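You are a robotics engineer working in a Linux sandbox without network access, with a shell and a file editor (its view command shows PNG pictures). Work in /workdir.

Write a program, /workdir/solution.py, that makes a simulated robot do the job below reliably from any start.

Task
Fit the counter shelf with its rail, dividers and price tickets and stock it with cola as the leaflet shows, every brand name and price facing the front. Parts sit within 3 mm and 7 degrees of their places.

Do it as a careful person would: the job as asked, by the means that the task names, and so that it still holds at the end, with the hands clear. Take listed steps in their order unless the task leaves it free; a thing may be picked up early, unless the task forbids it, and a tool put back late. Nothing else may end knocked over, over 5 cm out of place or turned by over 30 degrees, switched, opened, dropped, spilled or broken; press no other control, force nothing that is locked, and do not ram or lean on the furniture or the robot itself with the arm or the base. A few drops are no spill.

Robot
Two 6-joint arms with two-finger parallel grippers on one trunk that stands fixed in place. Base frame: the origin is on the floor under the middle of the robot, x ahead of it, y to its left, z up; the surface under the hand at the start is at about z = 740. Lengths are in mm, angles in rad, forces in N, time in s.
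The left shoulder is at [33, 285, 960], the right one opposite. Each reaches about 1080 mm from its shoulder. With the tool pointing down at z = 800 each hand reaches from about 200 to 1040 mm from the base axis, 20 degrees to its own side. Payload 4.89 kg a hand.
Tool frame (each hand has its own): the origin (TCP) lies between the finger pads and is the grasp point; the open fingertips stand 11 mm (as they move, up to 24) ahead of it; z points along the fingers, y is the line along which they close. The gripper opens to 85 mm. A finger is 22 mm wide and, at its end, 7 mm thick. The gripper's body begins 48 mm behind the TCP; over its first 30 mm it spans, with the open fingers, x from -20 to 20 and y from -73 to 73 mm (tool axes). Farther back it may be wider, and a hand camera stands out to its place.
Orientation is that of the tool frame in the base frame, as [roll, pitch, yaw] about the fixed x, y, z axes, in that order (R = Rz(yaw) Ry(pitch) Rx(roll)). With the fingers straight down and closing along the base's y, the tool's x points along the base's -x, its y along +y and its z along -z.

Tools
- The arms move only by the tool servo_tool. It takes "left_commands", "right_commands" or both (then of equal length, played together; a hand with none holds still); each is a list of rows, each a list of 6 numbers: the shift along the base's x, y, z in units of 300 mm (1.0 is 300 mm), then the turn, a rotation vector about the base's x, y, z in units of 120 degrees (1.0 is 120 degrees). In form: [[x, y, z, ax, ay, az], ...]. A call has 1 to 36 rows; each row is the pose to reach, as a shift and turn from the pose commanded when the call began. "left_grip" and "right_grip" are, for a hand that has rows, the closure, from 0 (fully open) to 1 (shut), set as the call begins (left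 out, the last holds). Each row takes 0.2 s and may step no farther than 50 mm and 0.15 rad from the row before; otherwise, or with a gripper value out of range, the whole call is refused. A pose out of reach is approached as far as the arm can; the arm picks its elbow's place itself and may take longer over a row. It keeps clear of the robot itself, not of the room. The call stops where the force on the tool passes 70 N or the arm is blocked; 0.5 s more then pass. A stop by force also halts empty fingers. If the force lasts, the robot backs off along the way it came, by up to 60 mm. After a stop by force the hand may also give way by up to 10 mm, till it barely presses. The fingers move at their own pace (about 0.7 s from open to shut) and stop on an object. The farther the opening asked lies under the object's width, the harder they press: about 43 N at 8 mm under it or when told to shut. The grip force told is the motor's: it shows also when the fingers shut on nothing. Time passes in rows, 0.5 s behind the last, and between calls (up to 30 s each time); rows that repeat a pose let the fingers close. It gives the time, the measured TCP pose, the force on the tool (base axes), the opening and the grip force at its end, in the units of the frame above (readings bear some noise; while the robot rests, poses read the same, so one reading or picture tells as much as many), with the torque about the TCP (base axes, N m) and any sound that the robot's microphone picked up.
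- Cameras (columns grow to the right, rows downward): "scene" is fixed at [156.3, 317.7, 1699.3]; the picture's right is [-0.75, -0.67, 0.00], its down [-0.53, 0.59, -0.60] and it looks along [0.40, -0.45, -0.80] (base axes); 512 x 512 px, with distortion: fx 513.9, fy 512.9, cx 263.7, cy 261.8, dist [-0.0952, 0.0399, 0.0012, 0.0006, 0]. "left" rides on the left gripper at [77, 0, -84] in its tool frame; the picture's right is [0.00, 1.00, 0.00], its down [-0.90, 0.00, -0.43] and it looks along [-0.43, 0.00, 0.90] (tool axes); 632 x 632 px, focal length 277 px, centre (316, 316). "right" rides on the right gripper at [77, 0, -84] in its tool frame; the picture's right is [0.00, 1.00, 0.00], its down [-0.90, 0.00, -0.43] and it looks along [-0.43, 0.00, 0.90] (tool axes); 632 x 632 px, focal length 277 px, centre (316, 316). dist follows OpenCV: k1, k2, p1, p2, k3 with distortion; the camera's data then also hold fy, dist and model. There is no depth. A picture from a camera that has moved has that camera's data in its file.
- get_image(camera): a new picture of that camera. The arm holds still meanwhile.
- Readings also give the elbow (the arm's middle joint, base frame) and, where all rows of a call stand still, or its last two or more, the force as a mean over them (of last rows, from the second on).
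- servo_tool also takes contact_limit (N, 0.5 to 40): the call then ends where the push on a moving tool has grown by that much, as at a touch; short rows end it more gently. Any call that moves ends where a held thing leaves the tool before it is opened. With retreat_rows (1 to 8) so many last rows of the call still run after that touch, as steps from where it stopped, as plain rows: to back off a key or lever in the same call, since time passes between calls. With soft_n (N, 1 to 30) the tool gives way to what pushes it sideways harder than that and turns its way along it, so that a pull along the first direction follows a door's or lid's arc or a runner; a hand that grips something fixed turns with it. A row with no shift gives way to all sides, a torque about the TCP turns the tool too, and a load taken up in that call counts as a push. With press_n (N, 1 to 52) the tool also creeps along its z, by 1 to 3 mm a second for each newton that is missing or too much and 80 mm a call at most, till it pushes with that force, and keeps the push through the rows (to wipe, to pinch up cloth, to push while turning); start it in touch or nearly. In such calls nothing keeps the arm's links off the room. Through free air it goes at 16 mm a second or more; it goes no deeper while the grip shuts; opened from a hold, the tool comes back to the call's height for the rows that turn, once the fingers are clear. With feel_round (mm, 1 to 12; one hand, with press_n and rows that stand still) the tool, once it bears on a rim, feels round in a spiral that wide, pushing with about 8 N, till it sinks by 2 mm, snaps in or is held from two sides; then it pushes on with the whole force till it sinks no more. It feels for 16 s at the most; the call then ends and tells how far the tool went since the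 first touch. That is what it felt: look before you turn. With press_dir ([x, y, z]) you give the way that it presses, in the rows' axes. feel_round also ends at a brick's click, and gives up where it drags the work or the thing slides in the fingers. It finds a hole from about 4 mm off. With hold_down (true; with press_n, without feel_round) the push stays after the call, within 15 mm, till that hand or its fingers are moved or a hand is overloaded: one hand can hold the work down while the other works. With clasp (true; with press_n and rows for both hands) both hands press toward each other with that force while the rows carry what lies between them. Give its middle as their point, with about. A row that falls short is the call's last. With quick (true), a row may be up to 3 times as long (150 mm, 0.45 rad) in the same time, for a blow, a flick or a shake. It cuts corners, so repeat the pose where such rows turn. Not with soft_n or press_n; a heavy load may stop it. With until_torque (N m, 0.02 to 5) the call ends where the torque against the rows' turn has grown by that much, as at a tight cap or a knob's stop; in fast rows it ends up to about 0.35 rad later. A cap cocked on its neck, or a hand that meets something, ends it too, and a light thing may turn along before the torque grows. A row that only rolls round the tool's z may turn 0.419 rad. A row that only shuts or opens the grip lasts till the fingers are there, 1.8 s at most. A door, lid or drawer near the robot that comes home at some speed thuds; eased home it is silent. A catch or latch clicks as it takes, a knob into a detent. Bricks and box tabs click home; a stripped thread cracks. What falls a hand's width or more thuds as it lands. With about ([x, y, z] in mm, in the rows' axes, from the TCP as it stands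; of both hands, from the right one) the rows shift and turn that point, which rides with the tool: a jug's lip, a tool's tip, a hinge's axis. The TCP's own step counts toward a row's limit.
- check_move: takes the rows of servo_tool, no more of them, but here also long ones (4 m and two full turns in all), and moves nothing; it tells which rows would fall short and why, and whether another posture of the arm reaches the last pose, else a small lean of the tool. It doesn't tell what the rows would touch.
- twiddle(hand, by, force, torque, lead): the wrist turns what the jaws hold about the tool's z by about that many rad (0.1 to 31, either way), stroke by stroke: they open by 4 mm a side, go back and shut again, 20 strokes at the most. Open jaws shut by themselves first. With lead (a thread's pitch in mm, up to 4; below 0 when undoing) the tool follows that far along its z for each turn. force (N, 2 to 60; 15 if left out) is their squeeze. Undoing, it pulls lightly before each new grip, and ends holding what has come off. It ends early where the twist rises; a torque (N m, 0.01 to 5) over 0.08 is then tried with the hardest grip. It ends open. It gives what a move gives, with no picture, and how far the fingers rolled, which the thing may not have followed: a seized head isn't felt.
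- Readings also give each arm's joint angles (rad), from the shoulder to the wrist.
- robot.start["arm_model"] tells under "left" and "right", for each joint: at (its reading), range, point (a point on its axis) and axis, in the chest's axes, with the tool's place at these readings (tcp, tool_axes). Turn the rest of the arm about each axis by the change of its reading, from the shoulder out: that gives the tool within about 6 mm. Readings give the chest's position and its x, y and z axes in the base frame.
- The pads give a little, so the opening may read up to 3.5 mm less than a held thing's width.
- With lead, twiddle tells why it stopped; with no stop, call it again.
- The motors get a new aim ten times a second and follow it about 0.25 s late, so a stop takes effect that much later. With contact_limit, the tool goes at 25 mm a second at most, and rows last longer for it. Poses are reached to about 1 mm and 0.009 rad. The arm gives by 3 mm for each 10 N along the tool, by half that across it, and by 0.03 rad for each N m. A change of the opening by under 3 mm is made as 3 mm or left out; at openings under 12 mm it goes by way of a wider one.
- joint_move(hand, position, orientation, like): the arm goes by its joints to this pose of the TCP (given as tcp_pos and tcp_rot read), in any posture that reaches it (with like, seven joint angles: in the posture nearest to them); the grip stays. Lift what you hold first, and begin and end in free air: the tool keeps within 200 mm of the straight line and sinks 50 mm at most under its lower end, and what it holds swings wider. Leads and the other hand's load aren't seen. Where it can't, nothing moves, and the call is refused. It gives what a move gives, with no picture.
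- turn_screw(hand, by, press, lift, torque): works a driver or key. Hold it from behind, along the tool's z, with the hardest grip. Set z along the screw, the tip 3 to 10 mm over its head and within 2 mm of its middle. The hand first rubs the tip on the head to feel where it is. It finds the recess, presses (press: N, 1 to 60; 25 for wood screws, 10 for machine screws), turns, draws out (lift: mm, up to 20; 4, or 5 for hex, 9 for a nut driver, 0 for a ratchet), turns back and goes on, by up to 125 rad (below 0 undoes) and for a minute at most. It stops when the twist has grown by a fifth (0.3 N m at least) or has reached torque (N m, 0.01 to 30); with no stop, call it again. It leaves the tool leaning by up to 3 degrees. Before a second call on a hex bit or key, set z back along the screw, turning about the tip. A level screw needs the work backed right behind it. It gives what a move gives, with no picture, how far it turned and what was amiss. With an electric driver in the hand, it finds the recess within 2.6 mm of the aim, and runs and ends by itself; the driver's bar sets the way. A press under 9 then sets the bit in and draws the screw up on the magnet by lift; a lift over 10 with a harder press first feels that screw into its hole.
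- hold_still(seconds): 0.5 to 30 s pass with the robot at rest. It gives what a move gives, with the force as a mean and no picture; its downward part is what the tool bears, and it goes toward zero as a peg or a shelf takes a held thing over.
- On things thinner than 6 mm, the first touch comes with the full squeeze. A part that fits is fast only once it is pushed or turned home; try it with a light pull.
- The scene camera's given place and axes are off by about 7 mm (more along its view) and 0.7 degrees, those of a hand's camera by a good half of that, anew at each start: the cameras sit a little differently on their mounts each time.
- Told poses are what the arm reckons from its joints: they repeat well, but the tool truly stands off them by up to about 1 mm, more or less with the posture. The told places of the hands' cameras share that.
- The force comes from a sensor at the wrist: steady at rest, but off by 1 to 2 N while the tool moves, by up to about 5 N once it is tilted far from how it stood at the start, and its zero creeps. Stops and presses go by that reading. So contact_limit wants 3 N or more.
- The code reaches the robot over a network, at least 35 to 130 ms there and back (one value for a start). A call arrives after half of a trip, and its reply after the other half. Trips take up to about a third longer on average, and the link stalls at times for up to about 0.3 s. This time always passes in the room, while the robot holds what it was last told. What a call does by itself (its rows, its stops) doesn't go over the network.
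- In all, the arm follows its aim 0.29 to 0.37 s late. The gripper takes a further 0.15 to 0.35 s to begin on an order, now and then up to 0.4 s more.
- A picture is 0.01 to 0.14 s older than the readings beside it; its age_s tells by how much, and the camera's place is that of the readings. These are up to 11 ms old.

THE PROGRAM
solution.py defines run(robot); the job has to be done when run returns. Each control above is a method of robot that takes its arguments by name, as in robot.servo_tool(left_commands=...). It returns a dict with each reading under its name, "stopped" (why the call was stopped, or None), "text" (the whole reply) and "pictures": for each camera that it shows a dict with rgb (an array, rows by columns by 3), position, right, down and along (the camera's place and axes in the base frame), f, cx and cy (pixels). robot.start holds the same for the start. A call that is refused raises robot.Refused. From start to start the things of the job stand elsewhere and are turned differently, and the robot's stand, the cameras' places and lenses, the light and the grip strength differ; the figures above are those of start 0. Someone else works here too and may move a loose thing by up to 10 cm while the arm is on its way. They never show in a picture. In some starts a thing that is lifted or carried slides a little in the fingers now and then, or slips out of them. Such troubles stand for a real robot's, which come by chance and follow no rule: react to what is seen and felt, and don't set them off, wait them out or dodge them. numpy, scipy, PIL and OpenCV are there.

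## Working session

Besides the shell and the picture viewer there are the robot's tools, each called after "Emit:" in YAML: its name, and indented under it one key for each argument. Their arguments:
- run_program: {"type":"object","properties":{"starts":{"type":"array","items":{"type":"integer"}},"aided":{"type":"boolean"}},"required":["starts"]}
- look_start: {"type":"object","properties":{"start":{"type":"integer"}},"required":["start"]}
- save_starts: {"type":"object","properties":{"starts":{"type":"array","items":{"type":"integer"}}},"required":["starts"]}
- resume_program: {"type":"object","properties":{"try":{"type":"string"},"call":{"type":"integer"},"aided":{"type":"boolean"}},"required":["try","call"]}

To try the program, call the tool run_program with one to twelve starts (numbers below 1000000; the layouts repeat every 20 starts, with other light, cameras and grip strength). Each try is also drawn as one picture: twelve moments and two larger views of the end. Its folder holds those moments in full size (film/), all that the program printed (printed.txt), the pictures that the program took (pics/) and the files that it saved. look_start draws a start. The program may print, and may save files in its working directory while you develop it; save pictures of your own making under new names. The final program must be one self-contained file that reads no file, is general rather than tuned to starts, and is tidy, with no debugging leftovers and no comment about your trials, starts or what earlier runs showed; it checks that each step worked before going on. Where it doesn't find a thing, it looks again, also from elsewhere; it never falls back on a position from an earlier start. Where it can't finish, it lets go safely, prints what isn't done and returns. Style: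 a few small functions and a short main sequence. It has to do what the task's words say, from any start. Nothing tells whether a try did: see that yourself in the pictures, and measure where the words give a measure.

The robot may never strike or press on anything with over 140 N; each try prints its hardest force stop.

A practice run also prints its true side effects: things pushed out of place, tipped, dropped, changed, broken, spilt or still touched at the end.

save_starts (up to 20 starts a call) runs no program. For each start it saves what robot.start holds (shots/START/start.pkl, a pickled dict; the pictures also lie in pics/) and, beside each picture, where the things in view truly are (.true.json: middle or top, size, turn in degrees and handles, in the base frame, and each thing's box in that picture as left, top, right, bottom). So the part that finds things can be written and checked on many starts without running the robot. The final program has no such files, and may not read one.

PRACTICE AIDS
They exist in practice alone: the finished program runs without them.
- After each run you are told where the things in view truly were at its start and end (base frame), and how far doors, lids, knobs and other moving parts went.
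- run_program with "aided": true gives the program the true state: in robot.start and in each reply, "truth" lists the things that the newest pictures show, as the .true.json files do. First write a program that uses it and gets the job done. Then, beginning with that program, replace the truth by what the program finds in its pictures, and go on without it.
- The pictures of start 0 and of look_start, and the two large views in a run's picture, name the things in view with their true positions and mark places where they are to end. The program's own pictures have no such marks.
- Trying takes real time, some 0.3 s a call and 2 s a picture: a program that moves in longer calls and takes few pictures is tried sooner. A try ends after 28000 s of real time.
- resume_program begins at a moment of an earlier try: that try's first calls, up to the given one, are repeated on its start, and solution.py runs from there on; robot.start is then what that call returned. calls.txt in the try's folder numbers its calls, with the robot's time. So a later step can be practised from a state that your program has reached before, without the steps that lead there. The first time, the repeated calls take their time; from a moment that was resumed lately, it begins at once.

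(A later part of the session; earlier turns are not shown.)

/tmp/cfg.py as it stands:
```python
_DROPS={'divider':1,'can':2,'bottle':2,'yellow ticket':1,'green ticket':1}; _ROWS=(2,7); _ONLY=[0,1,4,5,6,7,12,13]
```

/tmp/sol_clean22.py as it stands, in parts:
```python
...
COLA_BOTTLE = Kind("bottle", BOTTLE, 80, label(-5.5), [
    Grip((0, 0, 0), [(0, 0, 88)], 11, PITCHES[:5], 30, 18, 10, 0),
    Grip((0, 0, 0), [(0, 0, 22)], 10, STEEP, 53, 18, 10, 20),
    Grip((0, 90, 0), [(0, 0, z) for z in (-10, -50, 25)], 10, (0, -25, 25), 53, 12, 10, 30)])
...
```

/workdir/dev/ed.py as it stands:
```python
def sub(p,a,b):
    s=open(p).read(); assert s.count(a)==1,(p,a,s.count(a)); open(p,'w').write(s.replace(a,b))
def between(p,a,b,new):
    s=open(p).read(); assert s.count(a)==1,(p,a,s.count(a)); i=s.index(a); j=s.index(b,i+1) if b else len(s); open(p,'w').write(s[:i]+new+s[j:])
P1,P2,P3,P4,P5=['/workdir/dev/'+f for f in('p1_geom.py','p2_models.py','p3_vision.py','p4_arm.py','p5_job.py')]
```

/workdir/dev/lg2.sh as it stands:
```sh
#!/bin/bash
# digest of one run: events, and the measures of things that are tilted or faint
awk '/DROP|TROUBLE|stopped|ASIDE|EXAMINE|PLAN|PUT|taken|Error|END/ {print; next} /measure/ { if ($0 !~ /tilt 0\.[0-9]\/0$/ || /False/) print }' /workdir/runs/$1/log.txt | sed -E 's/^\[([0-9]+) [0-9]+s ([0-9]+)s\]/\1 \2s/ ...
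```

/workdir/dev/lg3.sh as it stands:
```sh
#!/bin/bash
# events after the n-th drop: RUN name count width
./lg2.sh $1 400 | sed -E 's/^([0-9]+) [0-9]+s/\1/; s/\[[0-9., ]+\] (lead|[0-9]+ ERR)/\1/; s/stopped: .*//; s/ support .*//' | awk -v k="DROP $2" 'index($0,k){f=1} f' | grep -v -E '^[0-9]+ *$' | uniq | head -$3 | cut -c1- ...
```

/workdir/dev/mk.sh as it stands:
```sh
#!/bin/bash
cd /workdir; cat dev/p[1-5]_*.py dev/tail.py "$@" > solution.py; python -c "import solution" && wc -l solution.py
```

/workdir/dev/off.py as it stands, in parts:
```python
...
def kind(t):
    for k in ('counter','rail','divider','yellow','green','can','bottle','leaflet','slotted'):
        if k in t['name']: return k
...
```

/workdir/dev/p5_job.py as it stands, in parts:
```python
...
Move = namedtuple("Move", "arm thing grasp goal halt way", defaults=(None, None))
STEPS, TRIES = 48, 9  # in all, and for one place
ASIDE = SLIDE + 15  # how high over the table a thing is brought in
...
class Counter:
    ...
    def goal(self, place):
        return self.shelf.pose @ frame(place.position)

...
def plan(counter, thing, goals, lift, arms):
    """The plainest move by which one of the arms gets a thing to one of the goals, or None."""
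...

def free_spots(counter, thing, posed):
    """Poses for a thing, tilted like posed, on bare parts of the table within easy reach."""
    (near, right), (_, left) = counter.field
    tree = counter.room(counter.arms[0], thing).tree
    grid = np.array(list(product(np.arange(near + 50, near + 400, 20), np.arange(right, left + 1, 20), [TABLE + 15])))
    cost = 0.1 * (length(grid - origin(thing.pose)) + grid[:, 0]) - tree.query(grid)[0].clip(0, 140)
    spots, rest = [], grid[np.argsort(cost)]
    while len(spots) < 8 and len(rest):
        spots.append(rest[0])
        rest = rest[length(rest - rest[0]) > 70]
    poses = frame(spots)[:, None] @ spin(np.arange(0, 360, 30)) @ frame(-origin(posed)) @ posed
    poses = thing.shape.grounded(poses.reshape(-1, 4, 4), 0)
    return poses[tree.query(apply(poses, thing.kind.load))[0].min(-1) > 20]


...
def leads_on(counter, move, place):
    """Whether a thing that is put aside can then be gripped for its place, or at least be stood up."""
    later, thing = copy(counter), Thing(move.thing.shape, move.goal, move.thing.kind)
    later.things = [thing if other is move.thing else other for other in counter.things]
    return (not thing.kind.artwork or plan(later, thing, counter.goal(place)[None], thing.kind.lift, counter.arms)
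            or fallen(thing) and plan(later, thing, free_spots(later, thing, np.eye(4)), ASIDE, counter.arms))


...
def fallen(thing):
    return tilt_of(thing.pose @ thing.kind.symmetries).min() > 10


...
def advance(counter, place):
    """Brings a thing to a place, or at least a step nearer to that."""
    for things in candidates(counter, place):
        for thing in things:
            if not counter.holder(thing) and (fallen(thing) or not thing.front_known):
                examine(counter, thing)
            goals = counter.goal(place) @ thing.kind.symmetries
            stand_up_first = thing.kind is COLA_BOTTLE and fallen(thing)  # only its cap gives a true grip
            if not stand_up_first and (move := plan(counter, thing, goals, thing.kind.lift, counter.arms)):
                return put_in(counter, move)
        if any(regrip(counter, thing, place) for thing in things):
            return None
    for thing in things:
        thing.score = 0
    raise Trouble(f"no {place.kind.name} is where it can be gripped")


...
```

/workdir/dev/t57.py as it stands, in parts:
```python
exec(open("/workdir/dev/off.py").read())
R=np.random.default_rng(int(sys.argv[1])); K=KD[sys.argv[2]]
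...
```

```bash
cd /workdir; cat > /tmp/e4.py <<'E'
import sys; sys.path.insert(0,'/workdir/dev')
from ed import *
sub(P5,'''            goals = counter.goal(place) @ thing.kind.symmetries
            stand_up_first = thing.kind is COLA_BOTTLE and fallen(thing)  # only its cap gives a true grip
            if not stand_up_first and (move := plan(counter, thing, goals, thing.kind.lift, counter.arms)):
''','''            if move := plan_in(counter, thing, place):
''')
sub(P5,'''    return (not thing.kind.artwork or plan(later, thing, counter.goal(place)[None], thing.kind.lift, counter.arms)
''','''    return (not thing.kind.artwork or plan_in(later, thing, place)
''')
sub(P5,'''def free_spots(counter, thing, posed):''','''def plan_in(counter, thing, place):
    """A move to a place, or None. A fallen can or bottle has to be stood up first, to be gripped truly."""
    if thing.shape.round and fallen(thing):
        return None
    return plan(counter, thing, counter.goal(place) @ thing.kind.symmetries, thing.kind.lift, counter.arms)


def free_spots(counter, thing, posed):''')
E
python /tmp/e4.py; cat dev/t8.py; (timeout 550 python -u dev/t57.py 0 can 18 > /tmp/a0.txt 2>&1 & timeout 550 python -u dev/t57.py 1 bottle 18 > /tmp/a1.txt 2>&1; wait); cat /tmp/a0.txt /tmp/a1.txt | sed -E 's/ r\[[^]]*\]//' | cut -c1-170
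```

```text
import time; t0=time.time()
from off import *
print('import',time.time()-t0,{k:len(v.grasps.pose) for k,v in KD.items()})
for n in map(int,sys.argv[1:]):
    c=world(n); out=[]
    for place in PLACES:
        goal=c.goal(place); t0=time.time()
        things=sorted((t for t in c.things if t.kind is place.kind and not any(length(origin(c.goal(p)-t.pose))<10 for p in PLACES)),key=lambda t:length(origin(t.pose-goal)))
        m=None
        for t in things:
            m=plan(c,t,goal@t.kind.symmetries,t.kind.lift,c.arms)
            if m: break
        if not m: out.append(f'{place.kind.name}:NONE{[origin(t.pose).round() for t in things]}'); continue
        tool=m.thing.pose@m.grasp.pose
        w=c.room(m.arm).way(m.arm.rest,backed(tool),m.grasp.width+m.grasp.spare)
        out.append('%s:%s t%d/%d c%d%s %.1fs'%(place.kind.name[:3],m.arm.name[0],tilt_of(tool,-1),tilt_of(m.goal@m.grasp.pose,-1),m.grasp.cost,'' if w else ' NOWAY',time.time()-t0))
        m.thing.pose=m.goal
    print(n,' | '.join(out),flush=True)
17 [ 828.6 -396.6  765.8] ['nodirect', 'aside0', 'IN'] 9s
5 [ 617.7 -634.9  765.8] ['direct', 'aside0', 'IN'] 16s
11 [ 471.1 -385.   765.8] ['direct', 'aside0', 'IN'] 8s
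14 [ 504.7 -333.4  765.7] ['nodirect', 'aside0', 'IN'] 13s
19 [ 463.  -462.3  765.8] ['nodirect', 'aside0', 'IN'] 12s
1 [ 649.  -537.8  765.8] ['direct', 'aside0', 'IN'] 11s
8 [ 602.5 -277.7  765.8] ['direct', 'aside0', 'IN'] 7s
10 [ 473.2 -413.7  765.7] ['direct', 'aside0', 'IN'] 14s
16 [ 754.8 -423.3  765.7] ['nodirect', 'aside0', 'IN'] 15s
12 [ 764.9 -253.   765.8] ['direct', 'aside0', 'IN'] 31s
4 [ 535.4 -186.7  765.8] ['nodirect', 'aside0', 'IN'] 9s
2 [ 739.5 -707.9  765.7] ['nodirect', 'aside0', 'IN'] 13s
0 [ 770.7 -439.3  765.8] ['direct', 'aside0', 'IN'] 26s
0 [ 493.2 -610.8  765.8] ['direct', 'aside0', 'IN'] 21s
12 [ 776.5 -295.6  765.8] ['direct', 'aside0', 'IN'] 46s
10 [ 544.9 -511.6  765.8] ['direct', 'aside0', 'IN'] 14s
13 [ 458.8 -277.9  765.8] ['nodirect', 'aside0', 'IN'] 8s
18 [ 500.6 -310.7  765.8] ['direct', 'aside0', 'IN'] 10s
9 [886.5 135.6 767. ] ['nodirect', 'aside90', 'aside0', 'IN'] 91s
19 [791.2 255.6 767.1] ['direct', 'aside0', 'IN'] 6s
7 [661.8 201.4 767.1] ['nodirect', 'aside0', 'IN'] 15s
18 [785.4 329.9 767. ] ['nodirect', 'aside0', 'IN'] 10s
11 [963.8 246.  767. ] ['nodirect', 'aside0', 'IN'] 14s
0 [558.1 103.2 767. ] ['nodirect', 'aside0', 'IN'] 19s
4 [943.8 203.2 767.1] ['nodirect', 'aside0', 'IN'] 22s
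16 [965.  320.8 767.1] ['nodirect', 'aside0', 'IN'] 10s
11 [602.2 212.6 767.1] ['direct', 'aside0', 'IN'] 11s
3 [897.4  14.9 767. ] ['nodirect', 'aside90', 'aside0', 'IN'] 24s
0 [675.1 223.8 767.1] ['direct', 'aside0', 'IN'] 30s
5 [ 699.2 -117.9  767. ] ['direct', 'aside0', 'IN'] 23s
14 [810.4  36.2 767.1] ['direct', 'aside0', 'IN'] 11s
16 [658.7 316.5 767.1] ['nodirect', 'aside0', 'IN'] 11s
8 [452.8 312.4 767.1] ['direct', 'aside0', 'IN'] 8s
8 [458.8 365.6 767.1] ['direct', 'aside0', 'IN'] 11s
12 [459.7 358.9 767. ] ['direct', 'aside0', 'IN'] 33s
9 [506.2 236.8 767.1] ['direct', 'aside0', 'IN'] 8s
```

```bash
cd /workdir; sed -i 's/^STEPS, TRIES = 48, 9 /STEPS, TRIES = 64, 12 /' dev/p5_job.py; grep -n "^STEPS" dev/p5_job.py; cd dev; (timeout 570 python -u t8.py 0 1 2 3 4 5 6 7 8 9 > /tmp/a0.txt 2>&1 & timeout 570 python -u t8.py 10 11 12 13 14 15 16 17 18 19 > /tmp/a1.txt 2>&1; wait); cat /tmp/a0.txt /tmp/a1.txt | grep -c "|"; cat /tmp/a0.txt /tmp/a1.txt | tr '|' '\n' | grep -E "NONE|NOWAY|c[1-9][0-9]| [0-9][0-9]\.[0-9]s|t(3|4|5|6)[0-9]|/(3|4|5|6)[0-9]" | sort | uniq -c
```

```text
7:STEPS, TRIES = 64, 12  # in all, and for one place
20
      1  bot:l t0/0 c0 12.3s 
      1  bot:l t0/0 c0 13.8s 
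      1  bot:l t0/0 c0 50.0s 
      1  can:r t0/0 c0 10.4s 
      1  can:r t0/0 c0 12.9s 
```

```bash
cd /workdir; echo "_DROPS={'rail':0,'can':3,'bottle':3,'yellow ticket':1}; _ROWS=(2,9); _ONLY=[0,4,5,6,7,8,10,12]; TRIES=12" > /tmp/cfg.py; dev/mk.sh dev/x_drop.py /tmp/cfg.py
```

```text
1661 solution.py
```

Emit:
run_program:
  starts: [60,61,62,63,68,70]
  aided: true

```text
start 60: the program ran to its end; ended at 2282 s after 1547 calls; force stops 0; side effects: cs can was dropped, not set down; cs bottle was dropped, not set down; cs can was dropped, not set down; cs bottle was dropped, not set down; picture: runs/026_start60/film.png
truly, at the start (base frame, mm): front rail middle [469.0, -161.0, 770.0], turned -91.0 degrees; shelf divider middle [435.0, -68.0, 778.0], turned -91.0 degrees; shelf divider middle [432.0, -252.0, 778.0], turned -91.0 degrees; shelf divider middle [399.0, -59.0, 778.0], turned -91.0 degrees; yellow price ticket middle [395.0, -299.0, 773.0], turned -91.0 degrees; green price ticket middle [396.0, -204.0, 773.0], turned -91.0 degrees; small cola bottle middle [830.0, 90.0, 838.0], turned -47.0 degrees; small cola bottle middle [653.0, 291.0, 838.0], turned -5.0 degrees; small cola bottle middle [662.0, 147.0, 838.0], turned 72.0 degrees; small cola bottle middle [555.0, 102.0, 838.0], turned 8.0 degrees; slim cola can middle [596.0, -453.0, 807.0], turned 164.0 degrees; slim cola can middle [677.0, -598.0, 807.0], turned -122.0 degrees; slim cola can middle [742.0, -407.0, 807.0], turned 18.0 degrees; slim cola can middle [447.0, -584.0, 807.0], turned -39.0 degrees; counter shelf middle [627.0, -150.0, 790.0], turned -90.0 degrees; slotted block middle [433.0, -160.0, 750.0], turned -91.0 degrees
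truly, at the end (base frame, mm): front rail middle [582.0, -149.0, 792.0], turned 90.0 degrees; shelf divider middle [435.0, -68.0, 778.0], turned -91.0 degrees; shelf divider middle [431.0, -252.0, 778.0], turned -91.0 degrees; shelf divider middle [399.0, -59.0, 778.0], turned -91.0 degrees; yellow price ticket middle [548.0, -64.0, 771.0], turned -90.0 degrees; green price ticket middle [396.0, -204.0, 773.0], turned -91.0 degrees; small cola bottle middle [679.0, -107.0, 868.0], turned -90.0 degrees; small cola bottle middle [617.0, -107.0, 868.0], turned -89.0 degrees; small cola bottle middle [677.0, -20.0, 868.0], turned -91.0 degrees; small cola bottle middle [504.0, 282.0, 838.0], turned -119.0 degrees; slim cola can middle [677.0, -279.0, 837.0], turned -89.0 degrees; slim cola can middle [617.0, -193.0, 837.0], turned -90.0 degrees; slim cola can middle [677.0, -192.0, 837.0], turned -89.0 degrees; slim cola can middle [447.0, -584.0, 807.0], turned -39.0 degrees
Looking again: the can slipped out.
Looking again: the can slipped out.
Looking again: the bottle slipped out.
Looking again: the bottle slipped out.
Looking again: the can slipped out.
Looking again: a divider has moved.
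Looking again: the bottle slipped out.
Looking again: the left arm would not get there.
Looking again: the left arm did not get there (out of reach).
Looking again: the yellow ticket slipped out.
Not done: divider at (20.4, 86), divider at (20.4, 0), divider at (20.4, -86), can at (-9.5, -129), bottle at (-9.5, 129), green ticket at (-79.5, -86)

start 61: the program ran to its end; ended at 2870 s after 1875 calls; force stops 0; side effects: cs can was dropped, not set down; cs bottle was dropped, not set down; cs bottle was dropped, not set down; cs bottle was dropped, not set down; picture: runs/026_start61/film.png
truly, at the start (base frame, mm): front rail middle [376.0, 28.0, 770.0], turned -92.0 degrees; shelf divider middle [344.0, 122.0, 778.0], turned -92.0 degrees; shelf divider middle [337.0, -62.0, 778.0], turned -92.0 degrees; shelf divider middle [308.0, 131.0, 778.0], turned -92.0 degrees; yellow price ticket middle [299.0, -109.0, 773.0], turned -92.0 degrees; green price ticket middle [302.0, -14.0, 773.0], turned -92.0 degrees; small cola bottle middle [682.0, 313.0, 838.0], turned 76.0 degrees; small cola bottle middle [694.0, 151.0, 838.0], turned 142.0 degrees; small cola bottle middle [602.0, 386.0, 838.0], turned 4.0 degrees; small cola bottle middle [519.0, 263.0, 838.0], turned -75.0 degrees; slim cola can middle [614.0, -279.0, 807.0], turned 41.0 degrees; slim cola can middle [639.0, -394.0, 807.0], turned 44.0 degrees; slim cola can middle [340.0, -280.0, 807.0], turned 17.0 degrees; slim cola can middle [485.0, -419.0, 807.0], turned -102.0 degrees; counter shelf middle [527.0, 0.0, 790.0], turned -90.0 degrees; leaflet middle [885.0, -5.0, 873.0], turned -86.0 degrees
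truly, at the end (base frame, mm): front rail middle [482.0, 1.0, 792.0], turned -90.0 degrees; shelf divider middle [344.0, 122.0, 778.0], turned -92.0 degrees; shelf divider middle [337.0, -62.0, 778.0], turned -92.0 degrees; shelf divider middle [308.0, 131.0, 778.0], turned -92.0 degrees; yellow price ticket middle [323.0, -74.0, 773.0], turned -92.0 degrees; green price ticket middle [302.0, -14.0, 773.0], turned -92.0 degrees; small cola bottle middle [518.0, 44.0, 868.0], turned -89.0 degrees; small cola bottle middle [577.0, 44.0, 868.0], turned -91.0 degrees; small cola bottle middle [602.0, 386.0, 838.0], turned 4.0 degrees; small cola bottle middle [579.0, 130.0, 868.0], turned -88.0 degrees; slim cola can middle [576.0, -42.0, 837.0], turned -89.0 degrees; slim cola can middle [577.0, -129.0, 837.0], turned -90.0 degrees; slim cola can middle [517.0, -43.0, 837.0], turned -89.0 degrees; slim cola can middle [485.0, -419.0, 807.0], turned -102.0 degrees
Looking again: the can slipped out.
Looking again: the can slipped out.
Looking again: the bottle slipped out.
Looking again: the bottle slipped out.
Looking again: the can slipped out.
Looking again: the bottle slipped out.
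Looking again: the yellow ticket slipped out.
Looking again: no yellow ticket is where it can be gripped.
Looking again: no yellow ticket is where it can be gripped.
Looking again: no yellow ticket is where it can be gripped.
Looking again: no yellow ticket is where it can be gripped.
Looking again: no yellow ticket is where it can be gripped.
Looking again: no yellow ticket is where it can be gripped.
Looking again: no yellow ticket is where it can be gripped.
Looking again: no yellow ticket is where it can be gripped.
Looking again: no yellow ticket is where it can be gripped.
Looking again: no yellow ticket is where it can be gripped.
Looking again: no yellow ticket is where it can be gripped.
Not done: divider at (20.4, 86), divider at (20.4, 0), divider at (20.4, -86), can at (-9.5, -129), bottle at (-9.5, 129), yellow ticket at (-79.5, 86), green ticket at (-79.5, -86)

start 62: the program ran to its end; ended at 2246 s after 1418 calls; force stops 0; side effects: cs can was dropped, not set down; cs bottle was dropped, not set down; picture: runs/026_start62/film.png
truly, at the start (base frame, mm): front rail middle [542.0, -44.0, 770.0], turned -84.0 degrees; shelf divider middle [497.0, 44.0, 778.0], turned -84.0 degrees; shelf divider middle [516.0, -139.0, 778.0], turned -84.0 degrees; shelf divider middle [460.0, 48.0, 778.0], turned -84.0 degrees; yellow price ticket middle [485.0, -191.0, 773.0], turned -84.0 degrees; green price ticket middle [475.0, -96.0, 773.0], turned -84.0 degrees; small cola bottle middle [765.0, 340.0, 838.0], turned 100.0 degrees; small cola bottle middle [873.0, 123.0, 838.0], turned 47.0 degrees; small cola bottle middle [639.0, 268.0, 838.0], turned 93.0 degrees; small cola bottle middle [546.0, 184.0, 838.0], turned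 -178.0 degrees; slim cola can middle [872.0, -286.0, 807.0], turned 47.0 degrees; slim cola can middle [508.0, -427.0, 807.0], turned 111.0 degrees; slim cola can middle [636.0, -495.0, 807.0], turned 162.0 degrees; slim cola can middle [660.0, -361.0, 807.0], turned -70.0 degrees; counter shelf middle [677.0, -100.0, 790.0], turned -90.0 degrees; slotted block middle [506.0, -48.0, 750.0], turned -84.0 degrees
truly, at the end (base frame, mm): front rail middle [632.0, -100.0, 792.0], turned -90.0 degrees; shelf divider middle [497.0, 44.0, 778.0], turned -84.0 degrees; shelf divider middle [516.0, -139.0, 778.0], turned -84.0 degrees; shelf divider middle [460.0, 48.0, 778.0], turned -84.0 degrees; yellow price ticket middle [598.0, -15.0, 771.0], turned -90.0 degrees; green price ticket middle [475.0, -96.0, 773.0], turned -84.0 degrees; small cola bottle middle [667.0, -56.0, 868.0], turned -89.0 degrees; small cola bottle middle [728.0, -57.0, 868.0], turned -90.0 degrees; small cola bottle middle [512.0, 325.0, 838.0], turned 1.0 degrees; small cola bottle middle [727.0, 29.0, 868.0], turned -89.0 degrees; slim cola can middle [727.0, -228.0, 837.0], turned -87.0 degrees; slim cola can middle [668.0, -143.0, 837.0], turned -89.0 degrees; slim cola can middle [636.0, -495.0, 807.0], turned 162.0 degrees; slim cola can middle [727.0, -143.0, 837.0], turned -91.0 degrees
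Looking again: the rail is not where it was put.
Looking again: the can slipped out.
Looking again: the can slipped out.
Looking again: the bottle slipped out.
Looking again: the bottle slipped out.
Looking again: the can slipped out.
Looking again: the bottle slipped out.
Looking again: the yellow ticket slipped out.
Not done: divider at (20.4, 86), divider at (20.4, 0), divider at (20.4, -86), can at (-9.5, -129), bottle at (-9.5, 129), green ticket at (-79.5, -86)

start 63: the program ran to its end; ended at 4307 s after 2778 calls; force stops 0; side effects: none; picture: runs/026_start63/film.png
truly, at the start (base frame, mm): front rail middle [539.0, -160.0, 770.0], turned -86.0 degrees; shelf divider middle [497.0, -70.0, 778.0], turned -86.0 degrees; shelf divider middle [510.0, -254.0, 778.0], turned -86.0 degrees; shelf divider middle [460.0, -65.0, 778.0], turned -86.0 degrees; yellow price ticket middle [477.0, -304.0, 773.0], turned -86.0 degrees; green price ticket middle [470.0, -210.0, 773.0], turned -86.0 degrees; small cola bottle middle [874.0, 142.0, 838.0], turned 135.0 degrees; small cola bottle middle [832.0, 240.0, 838.0], turned -39.0 degrees; small cola bottle middle [846.0, 364.0, 838.0], turned -3.0 degrees; small cola bottle middle [565.0, 388.0, 838.0], turned 89.0 degrees; slim cola can middle [523.0, -402.0, 807.0], turned 136.0 degrees; slim cola can middle [777.0, -476.0, 807.0], turned 162.0 degrees; slim cola can middle [842.0, -252.0, 807.0], turned -122.0 degrees; slim cola can middle [730.0, -291.0, 807.0], turned -109.0 degrees; counter shelf middle [677.0, -50.0, 790.0], turned -90.0 degrees; slotted block middle [503.0, -162.0, 750.0], turned -86.0 degrees
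truly, at the end (base frame, mm): front rail middle [632.0, -49.0, 792.0], turned -90.0 degrees; shelf divider middle [497.0, -70.0, 778.0], turned -86.0 degrees; shelf divider middle [510.0, -254.0, 778.0], turned -86.0 degrees; shelf divider middle [460.0, -65.0, 778.0], turned -86.0 degrees; yellow price ticket middle [477.0, -304.0, 773.0], turned -86.0 degrees; green price ticket middle [470.0, -210.0, 773.0], turned -86.0 degrees; small cola bottle middle [728.0, -8.0, 868.0], turned -90.0 degrees; small cola bottle middle [512.0, 331.0, 767.0], turned -88.0 degrees; small cola bottle middle [845.0, 366.0, 838.0], turned -3.0 degrees; small cola bottle middle [565.0, 389.0, 838.0], turned 89.0 degrees; slim cola can middle [523.0, -402.0, 807.0], turned 136.0 degrees; slim cola can middle [777.0, -476.0, 807.0], turned 162.0 degrees; slim cola can middle [727.0, -179.0, 837.0], turned -91.0 degrees; slim cola can middle [510.0, 222.0, 807.0], turned 30.0 degrees
Looking again: the can slipped out.
Looking again: the can does not show in the hand.
Looking again: the can does not show in the hand.
Looking again: the can does not show in the hand.
Looking again: the can does not show in the hand.
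Looking again: the can does not show in the hand.
Looking again: the can does not show in the hand.
Looking again: the can does not show in the hand.
Looking again: the can does not show in the hand.
Looking again: the can does not show in the hand.
Looking again: the can does not show in the hand.
Looking again: the can does not show in the hand.
Looking again: the can does not show in the hand.
Looking again: the can does not show in the hand.
Looking again: the can does not show in the hand.
Looking again: the can slipped out.
Looking again: the can slipped out.
Looking again: the left arm would not get there.
Looking again: the bottle slipped out.
Looking again: the bottle slipped out.
Looking again: the bottle does not show in the hand.
Looking again: the bottle has moved.
Looking again: the bottle has moved.
Looking again: the bottle has moved.
Looking again: the bottle has moved.
Looking again: the bottle has moved.
Looking again: the bottle has moved.
Looking again: the bottle has moved.
Looking again: the bottle has moved.
Looking again: the bottle has moved.
Looking again: the bottle has moved.
Looking again: the bottle has moved.
Looking again: the bottle has moved.
Looking again: the bottle has moved.
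Looking again: the bottle has moved.
Looking again: the bottle has moved.
Looking again: the bottle has moved.
Looking again: the bottle has moved.
Looking again: the bottle has moved.
Looking again: the bottle has moved.
Looking again: the bottle has moved.
Not done: divider at (20.4, 86), divider at (20.4, 0), divider at (20.4, -86), can at (50.5, -43), bottle at (50.5, 129), can at (-9.5, -43), can at (-9.5, -129), bottle at (-9.5, 43), bottle at (-9.5, 129), yellow ticket at (-79.5, 86), green ticket at (-79.5, -86)

start 68: the program ran to its end; ended at 2255 s after 1425 calls; force stops 0; side effects: cs bottle was dropped, not set down; cs can was dropped, not set down; picture: runs/026_start68/film.png
truly, at the start (base frame, mm): front rail middle [536.0, 50.0, 770.0], turned -90.0 degrees; shelf divider middle [500.0, 142.0, 778.0], turned -90.0 degrees; shelf divider middle [500.0, -42.0, 778.0], turned -90.0 degrees; shelf divider middle [464.0, 150.0, 778.0], turned -90.0 degrees; yellow price ticket middle [464.0, -90.0, 773.0], turned -90.0 degrees; green price ticket middle [464.0, 5.0, 773.0], turned -90.0 degrees; small cola bottle middle [519.0, 317.0, 838.0], turned -140.0 degrees; small cola bottle middle [653.0, 364.0, 838.0], turned -37.0 degrees; small cola bottle middle [828.0, -43.0, 838.0], turned -145.0 degrees; small cola bottle middle [593.0, 516.0, 838.0], turned 129.0 degrees; slim cola can middle [588.0, -225.0, 807.0], turned -79.0 degrees; slim cola can middle [715.0, -342.0, 807.0], turned 87.0 degrees; slim cola can middle [808.0, -181.0, 807.0], turned -8.0 degrees; slim cola can middle [479.0, -309.0, 807.0], turned 74.0 degrees; slotted block middle [500.0, 50.0, 750.0], turned -90.0 degrees; counter shelf middle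 [677.0, 50.0, 790.0], turned -90.0 degrees
truly, at the end (base frame, mm): front rail middle [632.0, 51.0, 792.0], turned -90.0 degrees; shelf divider middle [500.0, 142.0, 778.0], turned -90.0 degrees; shelf divider middle [500.0, -42.0, 778.0], turned -90.0 degrees; shelf divider middle [464.0, 150.0, 778.0], turned -90.0 degrees; yellow price ticket middle [598.0, 136.0, 771.0], turned -90.0 degrees; green price ticket middle [464.0, 5.0, 773.0], turned -90.0 degrees; small cola bottle middle [728.0, 93.0, 868.0], turned -89.0 degrees; small cola bottle middle [667.0, 94.0, 868.0], turned -88.0 degrees; small cola bottle middle [727.0, 180.0, 868.0], turned -89.0 degrees; slim cola can middle [727.0, -79.0, 837.0], turned -90.0 degrees; slim cola can middle [667.0, 7.0, 837.0], turned -89.0 degrees; slim cola can middle [727.0, 7.0, 837.0], turned -89.0 degrees; slim cola can middle [479.0, -309.0, 807.0], turned 74.0 degrees
Looking again: the can slipped out.
Looking again: the can slipped out.
Looking again: the bottle slipped out.
Looking again: the bottle slipped out.
Looking again: the bottle is not where it was put.
Looking again: the can slipped out.
Looking again: the bottle slipped out.
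Looking again: the yellow ticket slipped out.
Not done: divider at (20.4, 86), divider at (20.4, 0), divider at (20.4, -86), can at (-9.5, -129), bottle at (-9.5, 129), green ticket at (-79.5, -86)

start 70: the program ran to its end; ended at 2345 s after 1476 calls; force stops 0; side effects: cs bottle on the floor; cs can was dropped, not set down; cs can was dropped, not set down; cs bottle was dropped, not set down; picture: runs/026_start70/film.png
truly, at the start (base frame, mm): front rail middle [514.0, -15.0, 770.0], turned -91.0 degrees; shelf divider middle [479.0, 78.0, 778.0], turned -91.0 degrees; shelf divider middle [476.0, -106.0, 778.0], turned -91.0 degrees; shelf divider middle [444.0, 86.0, 778.0], turned -91.0 degrees; yellow price ticket middle [440.0, -154.0, 773.0], turned -91.0 degrees; green price ticket middle [441.0, -59.0, 773.0], turned -91.0 degrees; small cola bottle middle [838.0, 195.0, 838.0], turned -36.0 degrees; small cola bottle middle [892.0, 325.0, 838.0], turned 173.0 degrees; small cola bottle middle [441.0, 255.0, 838.0], turned 15.0 degrees; small cola bottle middle [566.0, 340.0, 838.0], turned 67.0 degrees; slim cola can middle [719.0, -490.0, 807.0], turned 129.0 degrees; slim cola can middle [575.0, -318.0, 807.0], turned 174.0 degrees; slim cola can middle [488.0, -317.0, 807.0], turned -138.0 degrees; slim cola can middle [722.0, -261.0, 807.0], turned 160.0 degrees; counter shelf middle [677.0, 0.0, 790.0], turned -90.0 degrees; slotted block middle [478.0, -14.0, 750.0], turned -91.0 degrees
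truly, at the end (base frame, mm): front rail middle [632.0, 1.0, 792.0], turned -90.0 degrees; shelf divider middle [479.0, 78.0, 778.0], turned -91.0 degrees; shelf divider middle [476.0, -106.0, 778.0], turned -91.0 degrees; shelf divider middle [444.0, 86.0, 778.0], turned -91.0 degrees; yellow price ticket middle [598.0, 86.0, 771.0], turned -90.0 degrees; green price ticket middle [441.0, -59.0, 773.0], turned -91.0 degrees; small cola bottle middle [727.0, 44.0, 868.0], turned -90.0 degrees; small cola bottle middle [728.0, 130.0, 868.0], turned -89.0 degrees; small cola bottle middle [267.0, 397.0, 24.0], turned 41.0 degrees; small cola bottle middle [667.0, 42.0, 868.0], turned -92.0 degrees; slim cola can middle [719.0, -490.0, 807.0], turned 129.0 degrees; slim cola can middle [728.0, -43.0, 837.0], turned -89.0 degrees; slim cola can middle [666.0, -42.0, 837.0], turned -90.0 degrees; slim cola can middle [727.0, -129.0, 837.0], turned -89.0 degrees
Looking again: the can slipped out.
Looking again: the can slipped out.
Looking again: the bottle slipped out.
Looking again: the bottle slipped out.
Looking again: the can slipped out.
Looking again: the bottle slipped out.
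Looking again: the yellow ticket slipped out.
Not done: divider at (20.4, 86), divider at (20.4, 0), divider at (20.4, -86), can at (-9.5, -129), bottle at (-9.5, 129), green ticket at (-79.5, -86)
```

```bash
cd /workdir; for r in runs/024_start5{4,5,6,7,8,9} runs/026_start*; do echo $(basename $r) $(grep -E "DROP (can|bottle)|ASIDE (can|bottle)|PUT (can|bottle)" $r/log.txt | sed -E 's/^\[([0-9]+) .*DROP (.)[a-z]+ \[ *([-0-9.]+) +([-0-9.]+) +([0-9]+).*/\1:D\2\5/; s/^.*ASIDE (.).*/a\1/; s/^.*PUT (.).*/P\1/'); done; cd dev; ./lg3.sh 026_start63 can 22 175
```

```text
024_start54 170:Dc941 Pc 265:Dc913 Pb 425:Db891 Pc Pc ab ab ab 820:Db917 Pb Pb
024_start55 168:Dc940 Pc 250:Dc860 Pc 427:Db918 Pb 571:Db972 ab ab Pb
024_start56 168:Dc914 Pb 1040:Db879 Pb
024_start57 229:Dc940 ac Pc 443:Dc942 Pc 611:Db926 Pb 694:Db973 ab ab Pb
024_start58 205:Dc966 ac Pc ac ac Pc 569:Db943 ab ab Pb 755:Db973 ab Pb
024_start59 198:Dc860 Pc 279:Dc888 Pc 364:Db944 ab ab Pb 532:Db973 ab Pb
026_start60 146:Dc941 ac Pc 342:Dc942 Pc 474:Db973 ab Pb 671:Db972 ab Pb 852:Dc860 Pc 1058:Db973 Pb
026_start61 136:Dc860 Pc 266:Dc941 ac Pc 458:Db999 Pb 584:Db945 Pb 710:Dc861 Pc 848:Db972 ab Pb
026_start62 202:Dc966 ac Pc 394:Dc941 ac Pc 584:Db872 ab Pb 768:Db891 Pb 900:Dc887 Pc 1036:Db973 ab Pb
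026_start63 130:Dc966 Pc 1311:Db903 ab ab Pb 1556:Db971 ab ab
026_start68 138:Dc966 Pc 262:Dc860 Pc 392:Db972 ab Pb 580:Db935 Pb 802:Dc861 ac Pc 996:Db973 ab ab Pb
026_start70 142:Dc941 ac Pc 334:Dc941 Pc 454:Db944 Pb 581:Db932 ab Pb 767:Dc942 ac Pc 965:Db973 Pb
130 DROP can [805.2 -207.3 966.6] r[0 0.2 -23.5]
132 TROUBLE the can slipped out
202 measure can 0.64 [791.6 -284.1 765.7] r[89.8 7 -7.2] lead 6 14 ERR [-1.4 -1.1 -1.3] yaw 89.9 tilt 90.0/90
202 EXAMINE can
227 measure can 0.36 [792.6 -283.7 765.8] r[90 3.3 -4.5] lead 15 3 ERR [-0.4 -0.7 -1.2] yaw 89.2 tilt 90.0/90
227 PLAN can [792.6 -283.7 765.8] r[90 3.3 -4.5] ('right', 'tilts 30 59', 53.0, '[649.3 -357.4 807 ] r[0 0 60]')
227 PLAN can [649.3 -357.4 807 ] r[0 0 60] ('right', 'tilts 0 0', 53.0, '[726.3 -94 837 ] r[0 0 0]')
241 taken [792.8 -283.6 765.8] r[90 3.5 -4.4] 0.74 52.8 ERR [-0.2 -0.6 -0.2] yaw 90.4 tilt 90.0/90
255 measure can False [637.2 -357.2 850 ] r[0.3 0 60.2] 2 ERR [-21.8 12.8 -10 ] yaw 13.2 tilt 0.3/45
255 TROUBLE the can does not show in the hand
293 measure can 0.15 [670.2 -360.2 793.4] r[26.6 17.7 -19.5] lead 0 9 ERR [23.2 -30.2 26.4] yaw -41.4 tilt 31.8/90
293 measure can 0.63 [645.4 -330.1 765.8] r[52.3 -73.7 -15.1] lead 18 9 ERR [-1.6 -0.1 -1.2] yaw -90.2 tilt 90.0/90
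293 PLAN can [637.2 -357.2 850 ] r[0.3 0 60.2] None
293 PLAN can [637.2 -357.2 850 ] r[0.3 0 60.2] ('right', 'tilts 59 59', 53.0, '[629.3 -477.4 807 ] r[0 0 90]')
293 PLAN can [629.3 -477.4 807 ] r[0 0 90] ('right', 'tilts 0 0', 53.0, '[726.1 -93.8 837 ] r[0 0 -0]')
307 measure can False [616.8 -477.7 849.9] r[0 0.2 90 ] 2 ERR [-24.2 1.3 -9.1] yaw 12.0 tilt 0.2/43
307 TROUBLE the can does not show in the hand
347 measure can 0.55 [645.7 -330.7 765.7] r[51.4 -74.3 -14.6] lead 37 9 ERR [-1.3 -0.7 -1.3] yaw -90.6 tilt 90.0/90
347 PLAN can [616.8 -477.7 849.9] r[0 0.2 90 ] None
347 PLAN can [616.8 -477.7 849.9] r[0 0.2 90 ] ('right', 'tilts 59 59', 53.0, '[629.3 -477.4 807 ] r[0 0 90]')
347 PLAN can [629.3 -477.4 807 ] r[0 0 90] ('right', 'tilts 0 0', 53.0, '[726.3 -93.9 837 ] r[0 0 -0]')
355 measure can False [616.8 -477.7 849.9] r[0 0.2 90 ] 2 ERR [-24.2 0.3 -9.1] yaw 12.0 tilt 0.2/42
```

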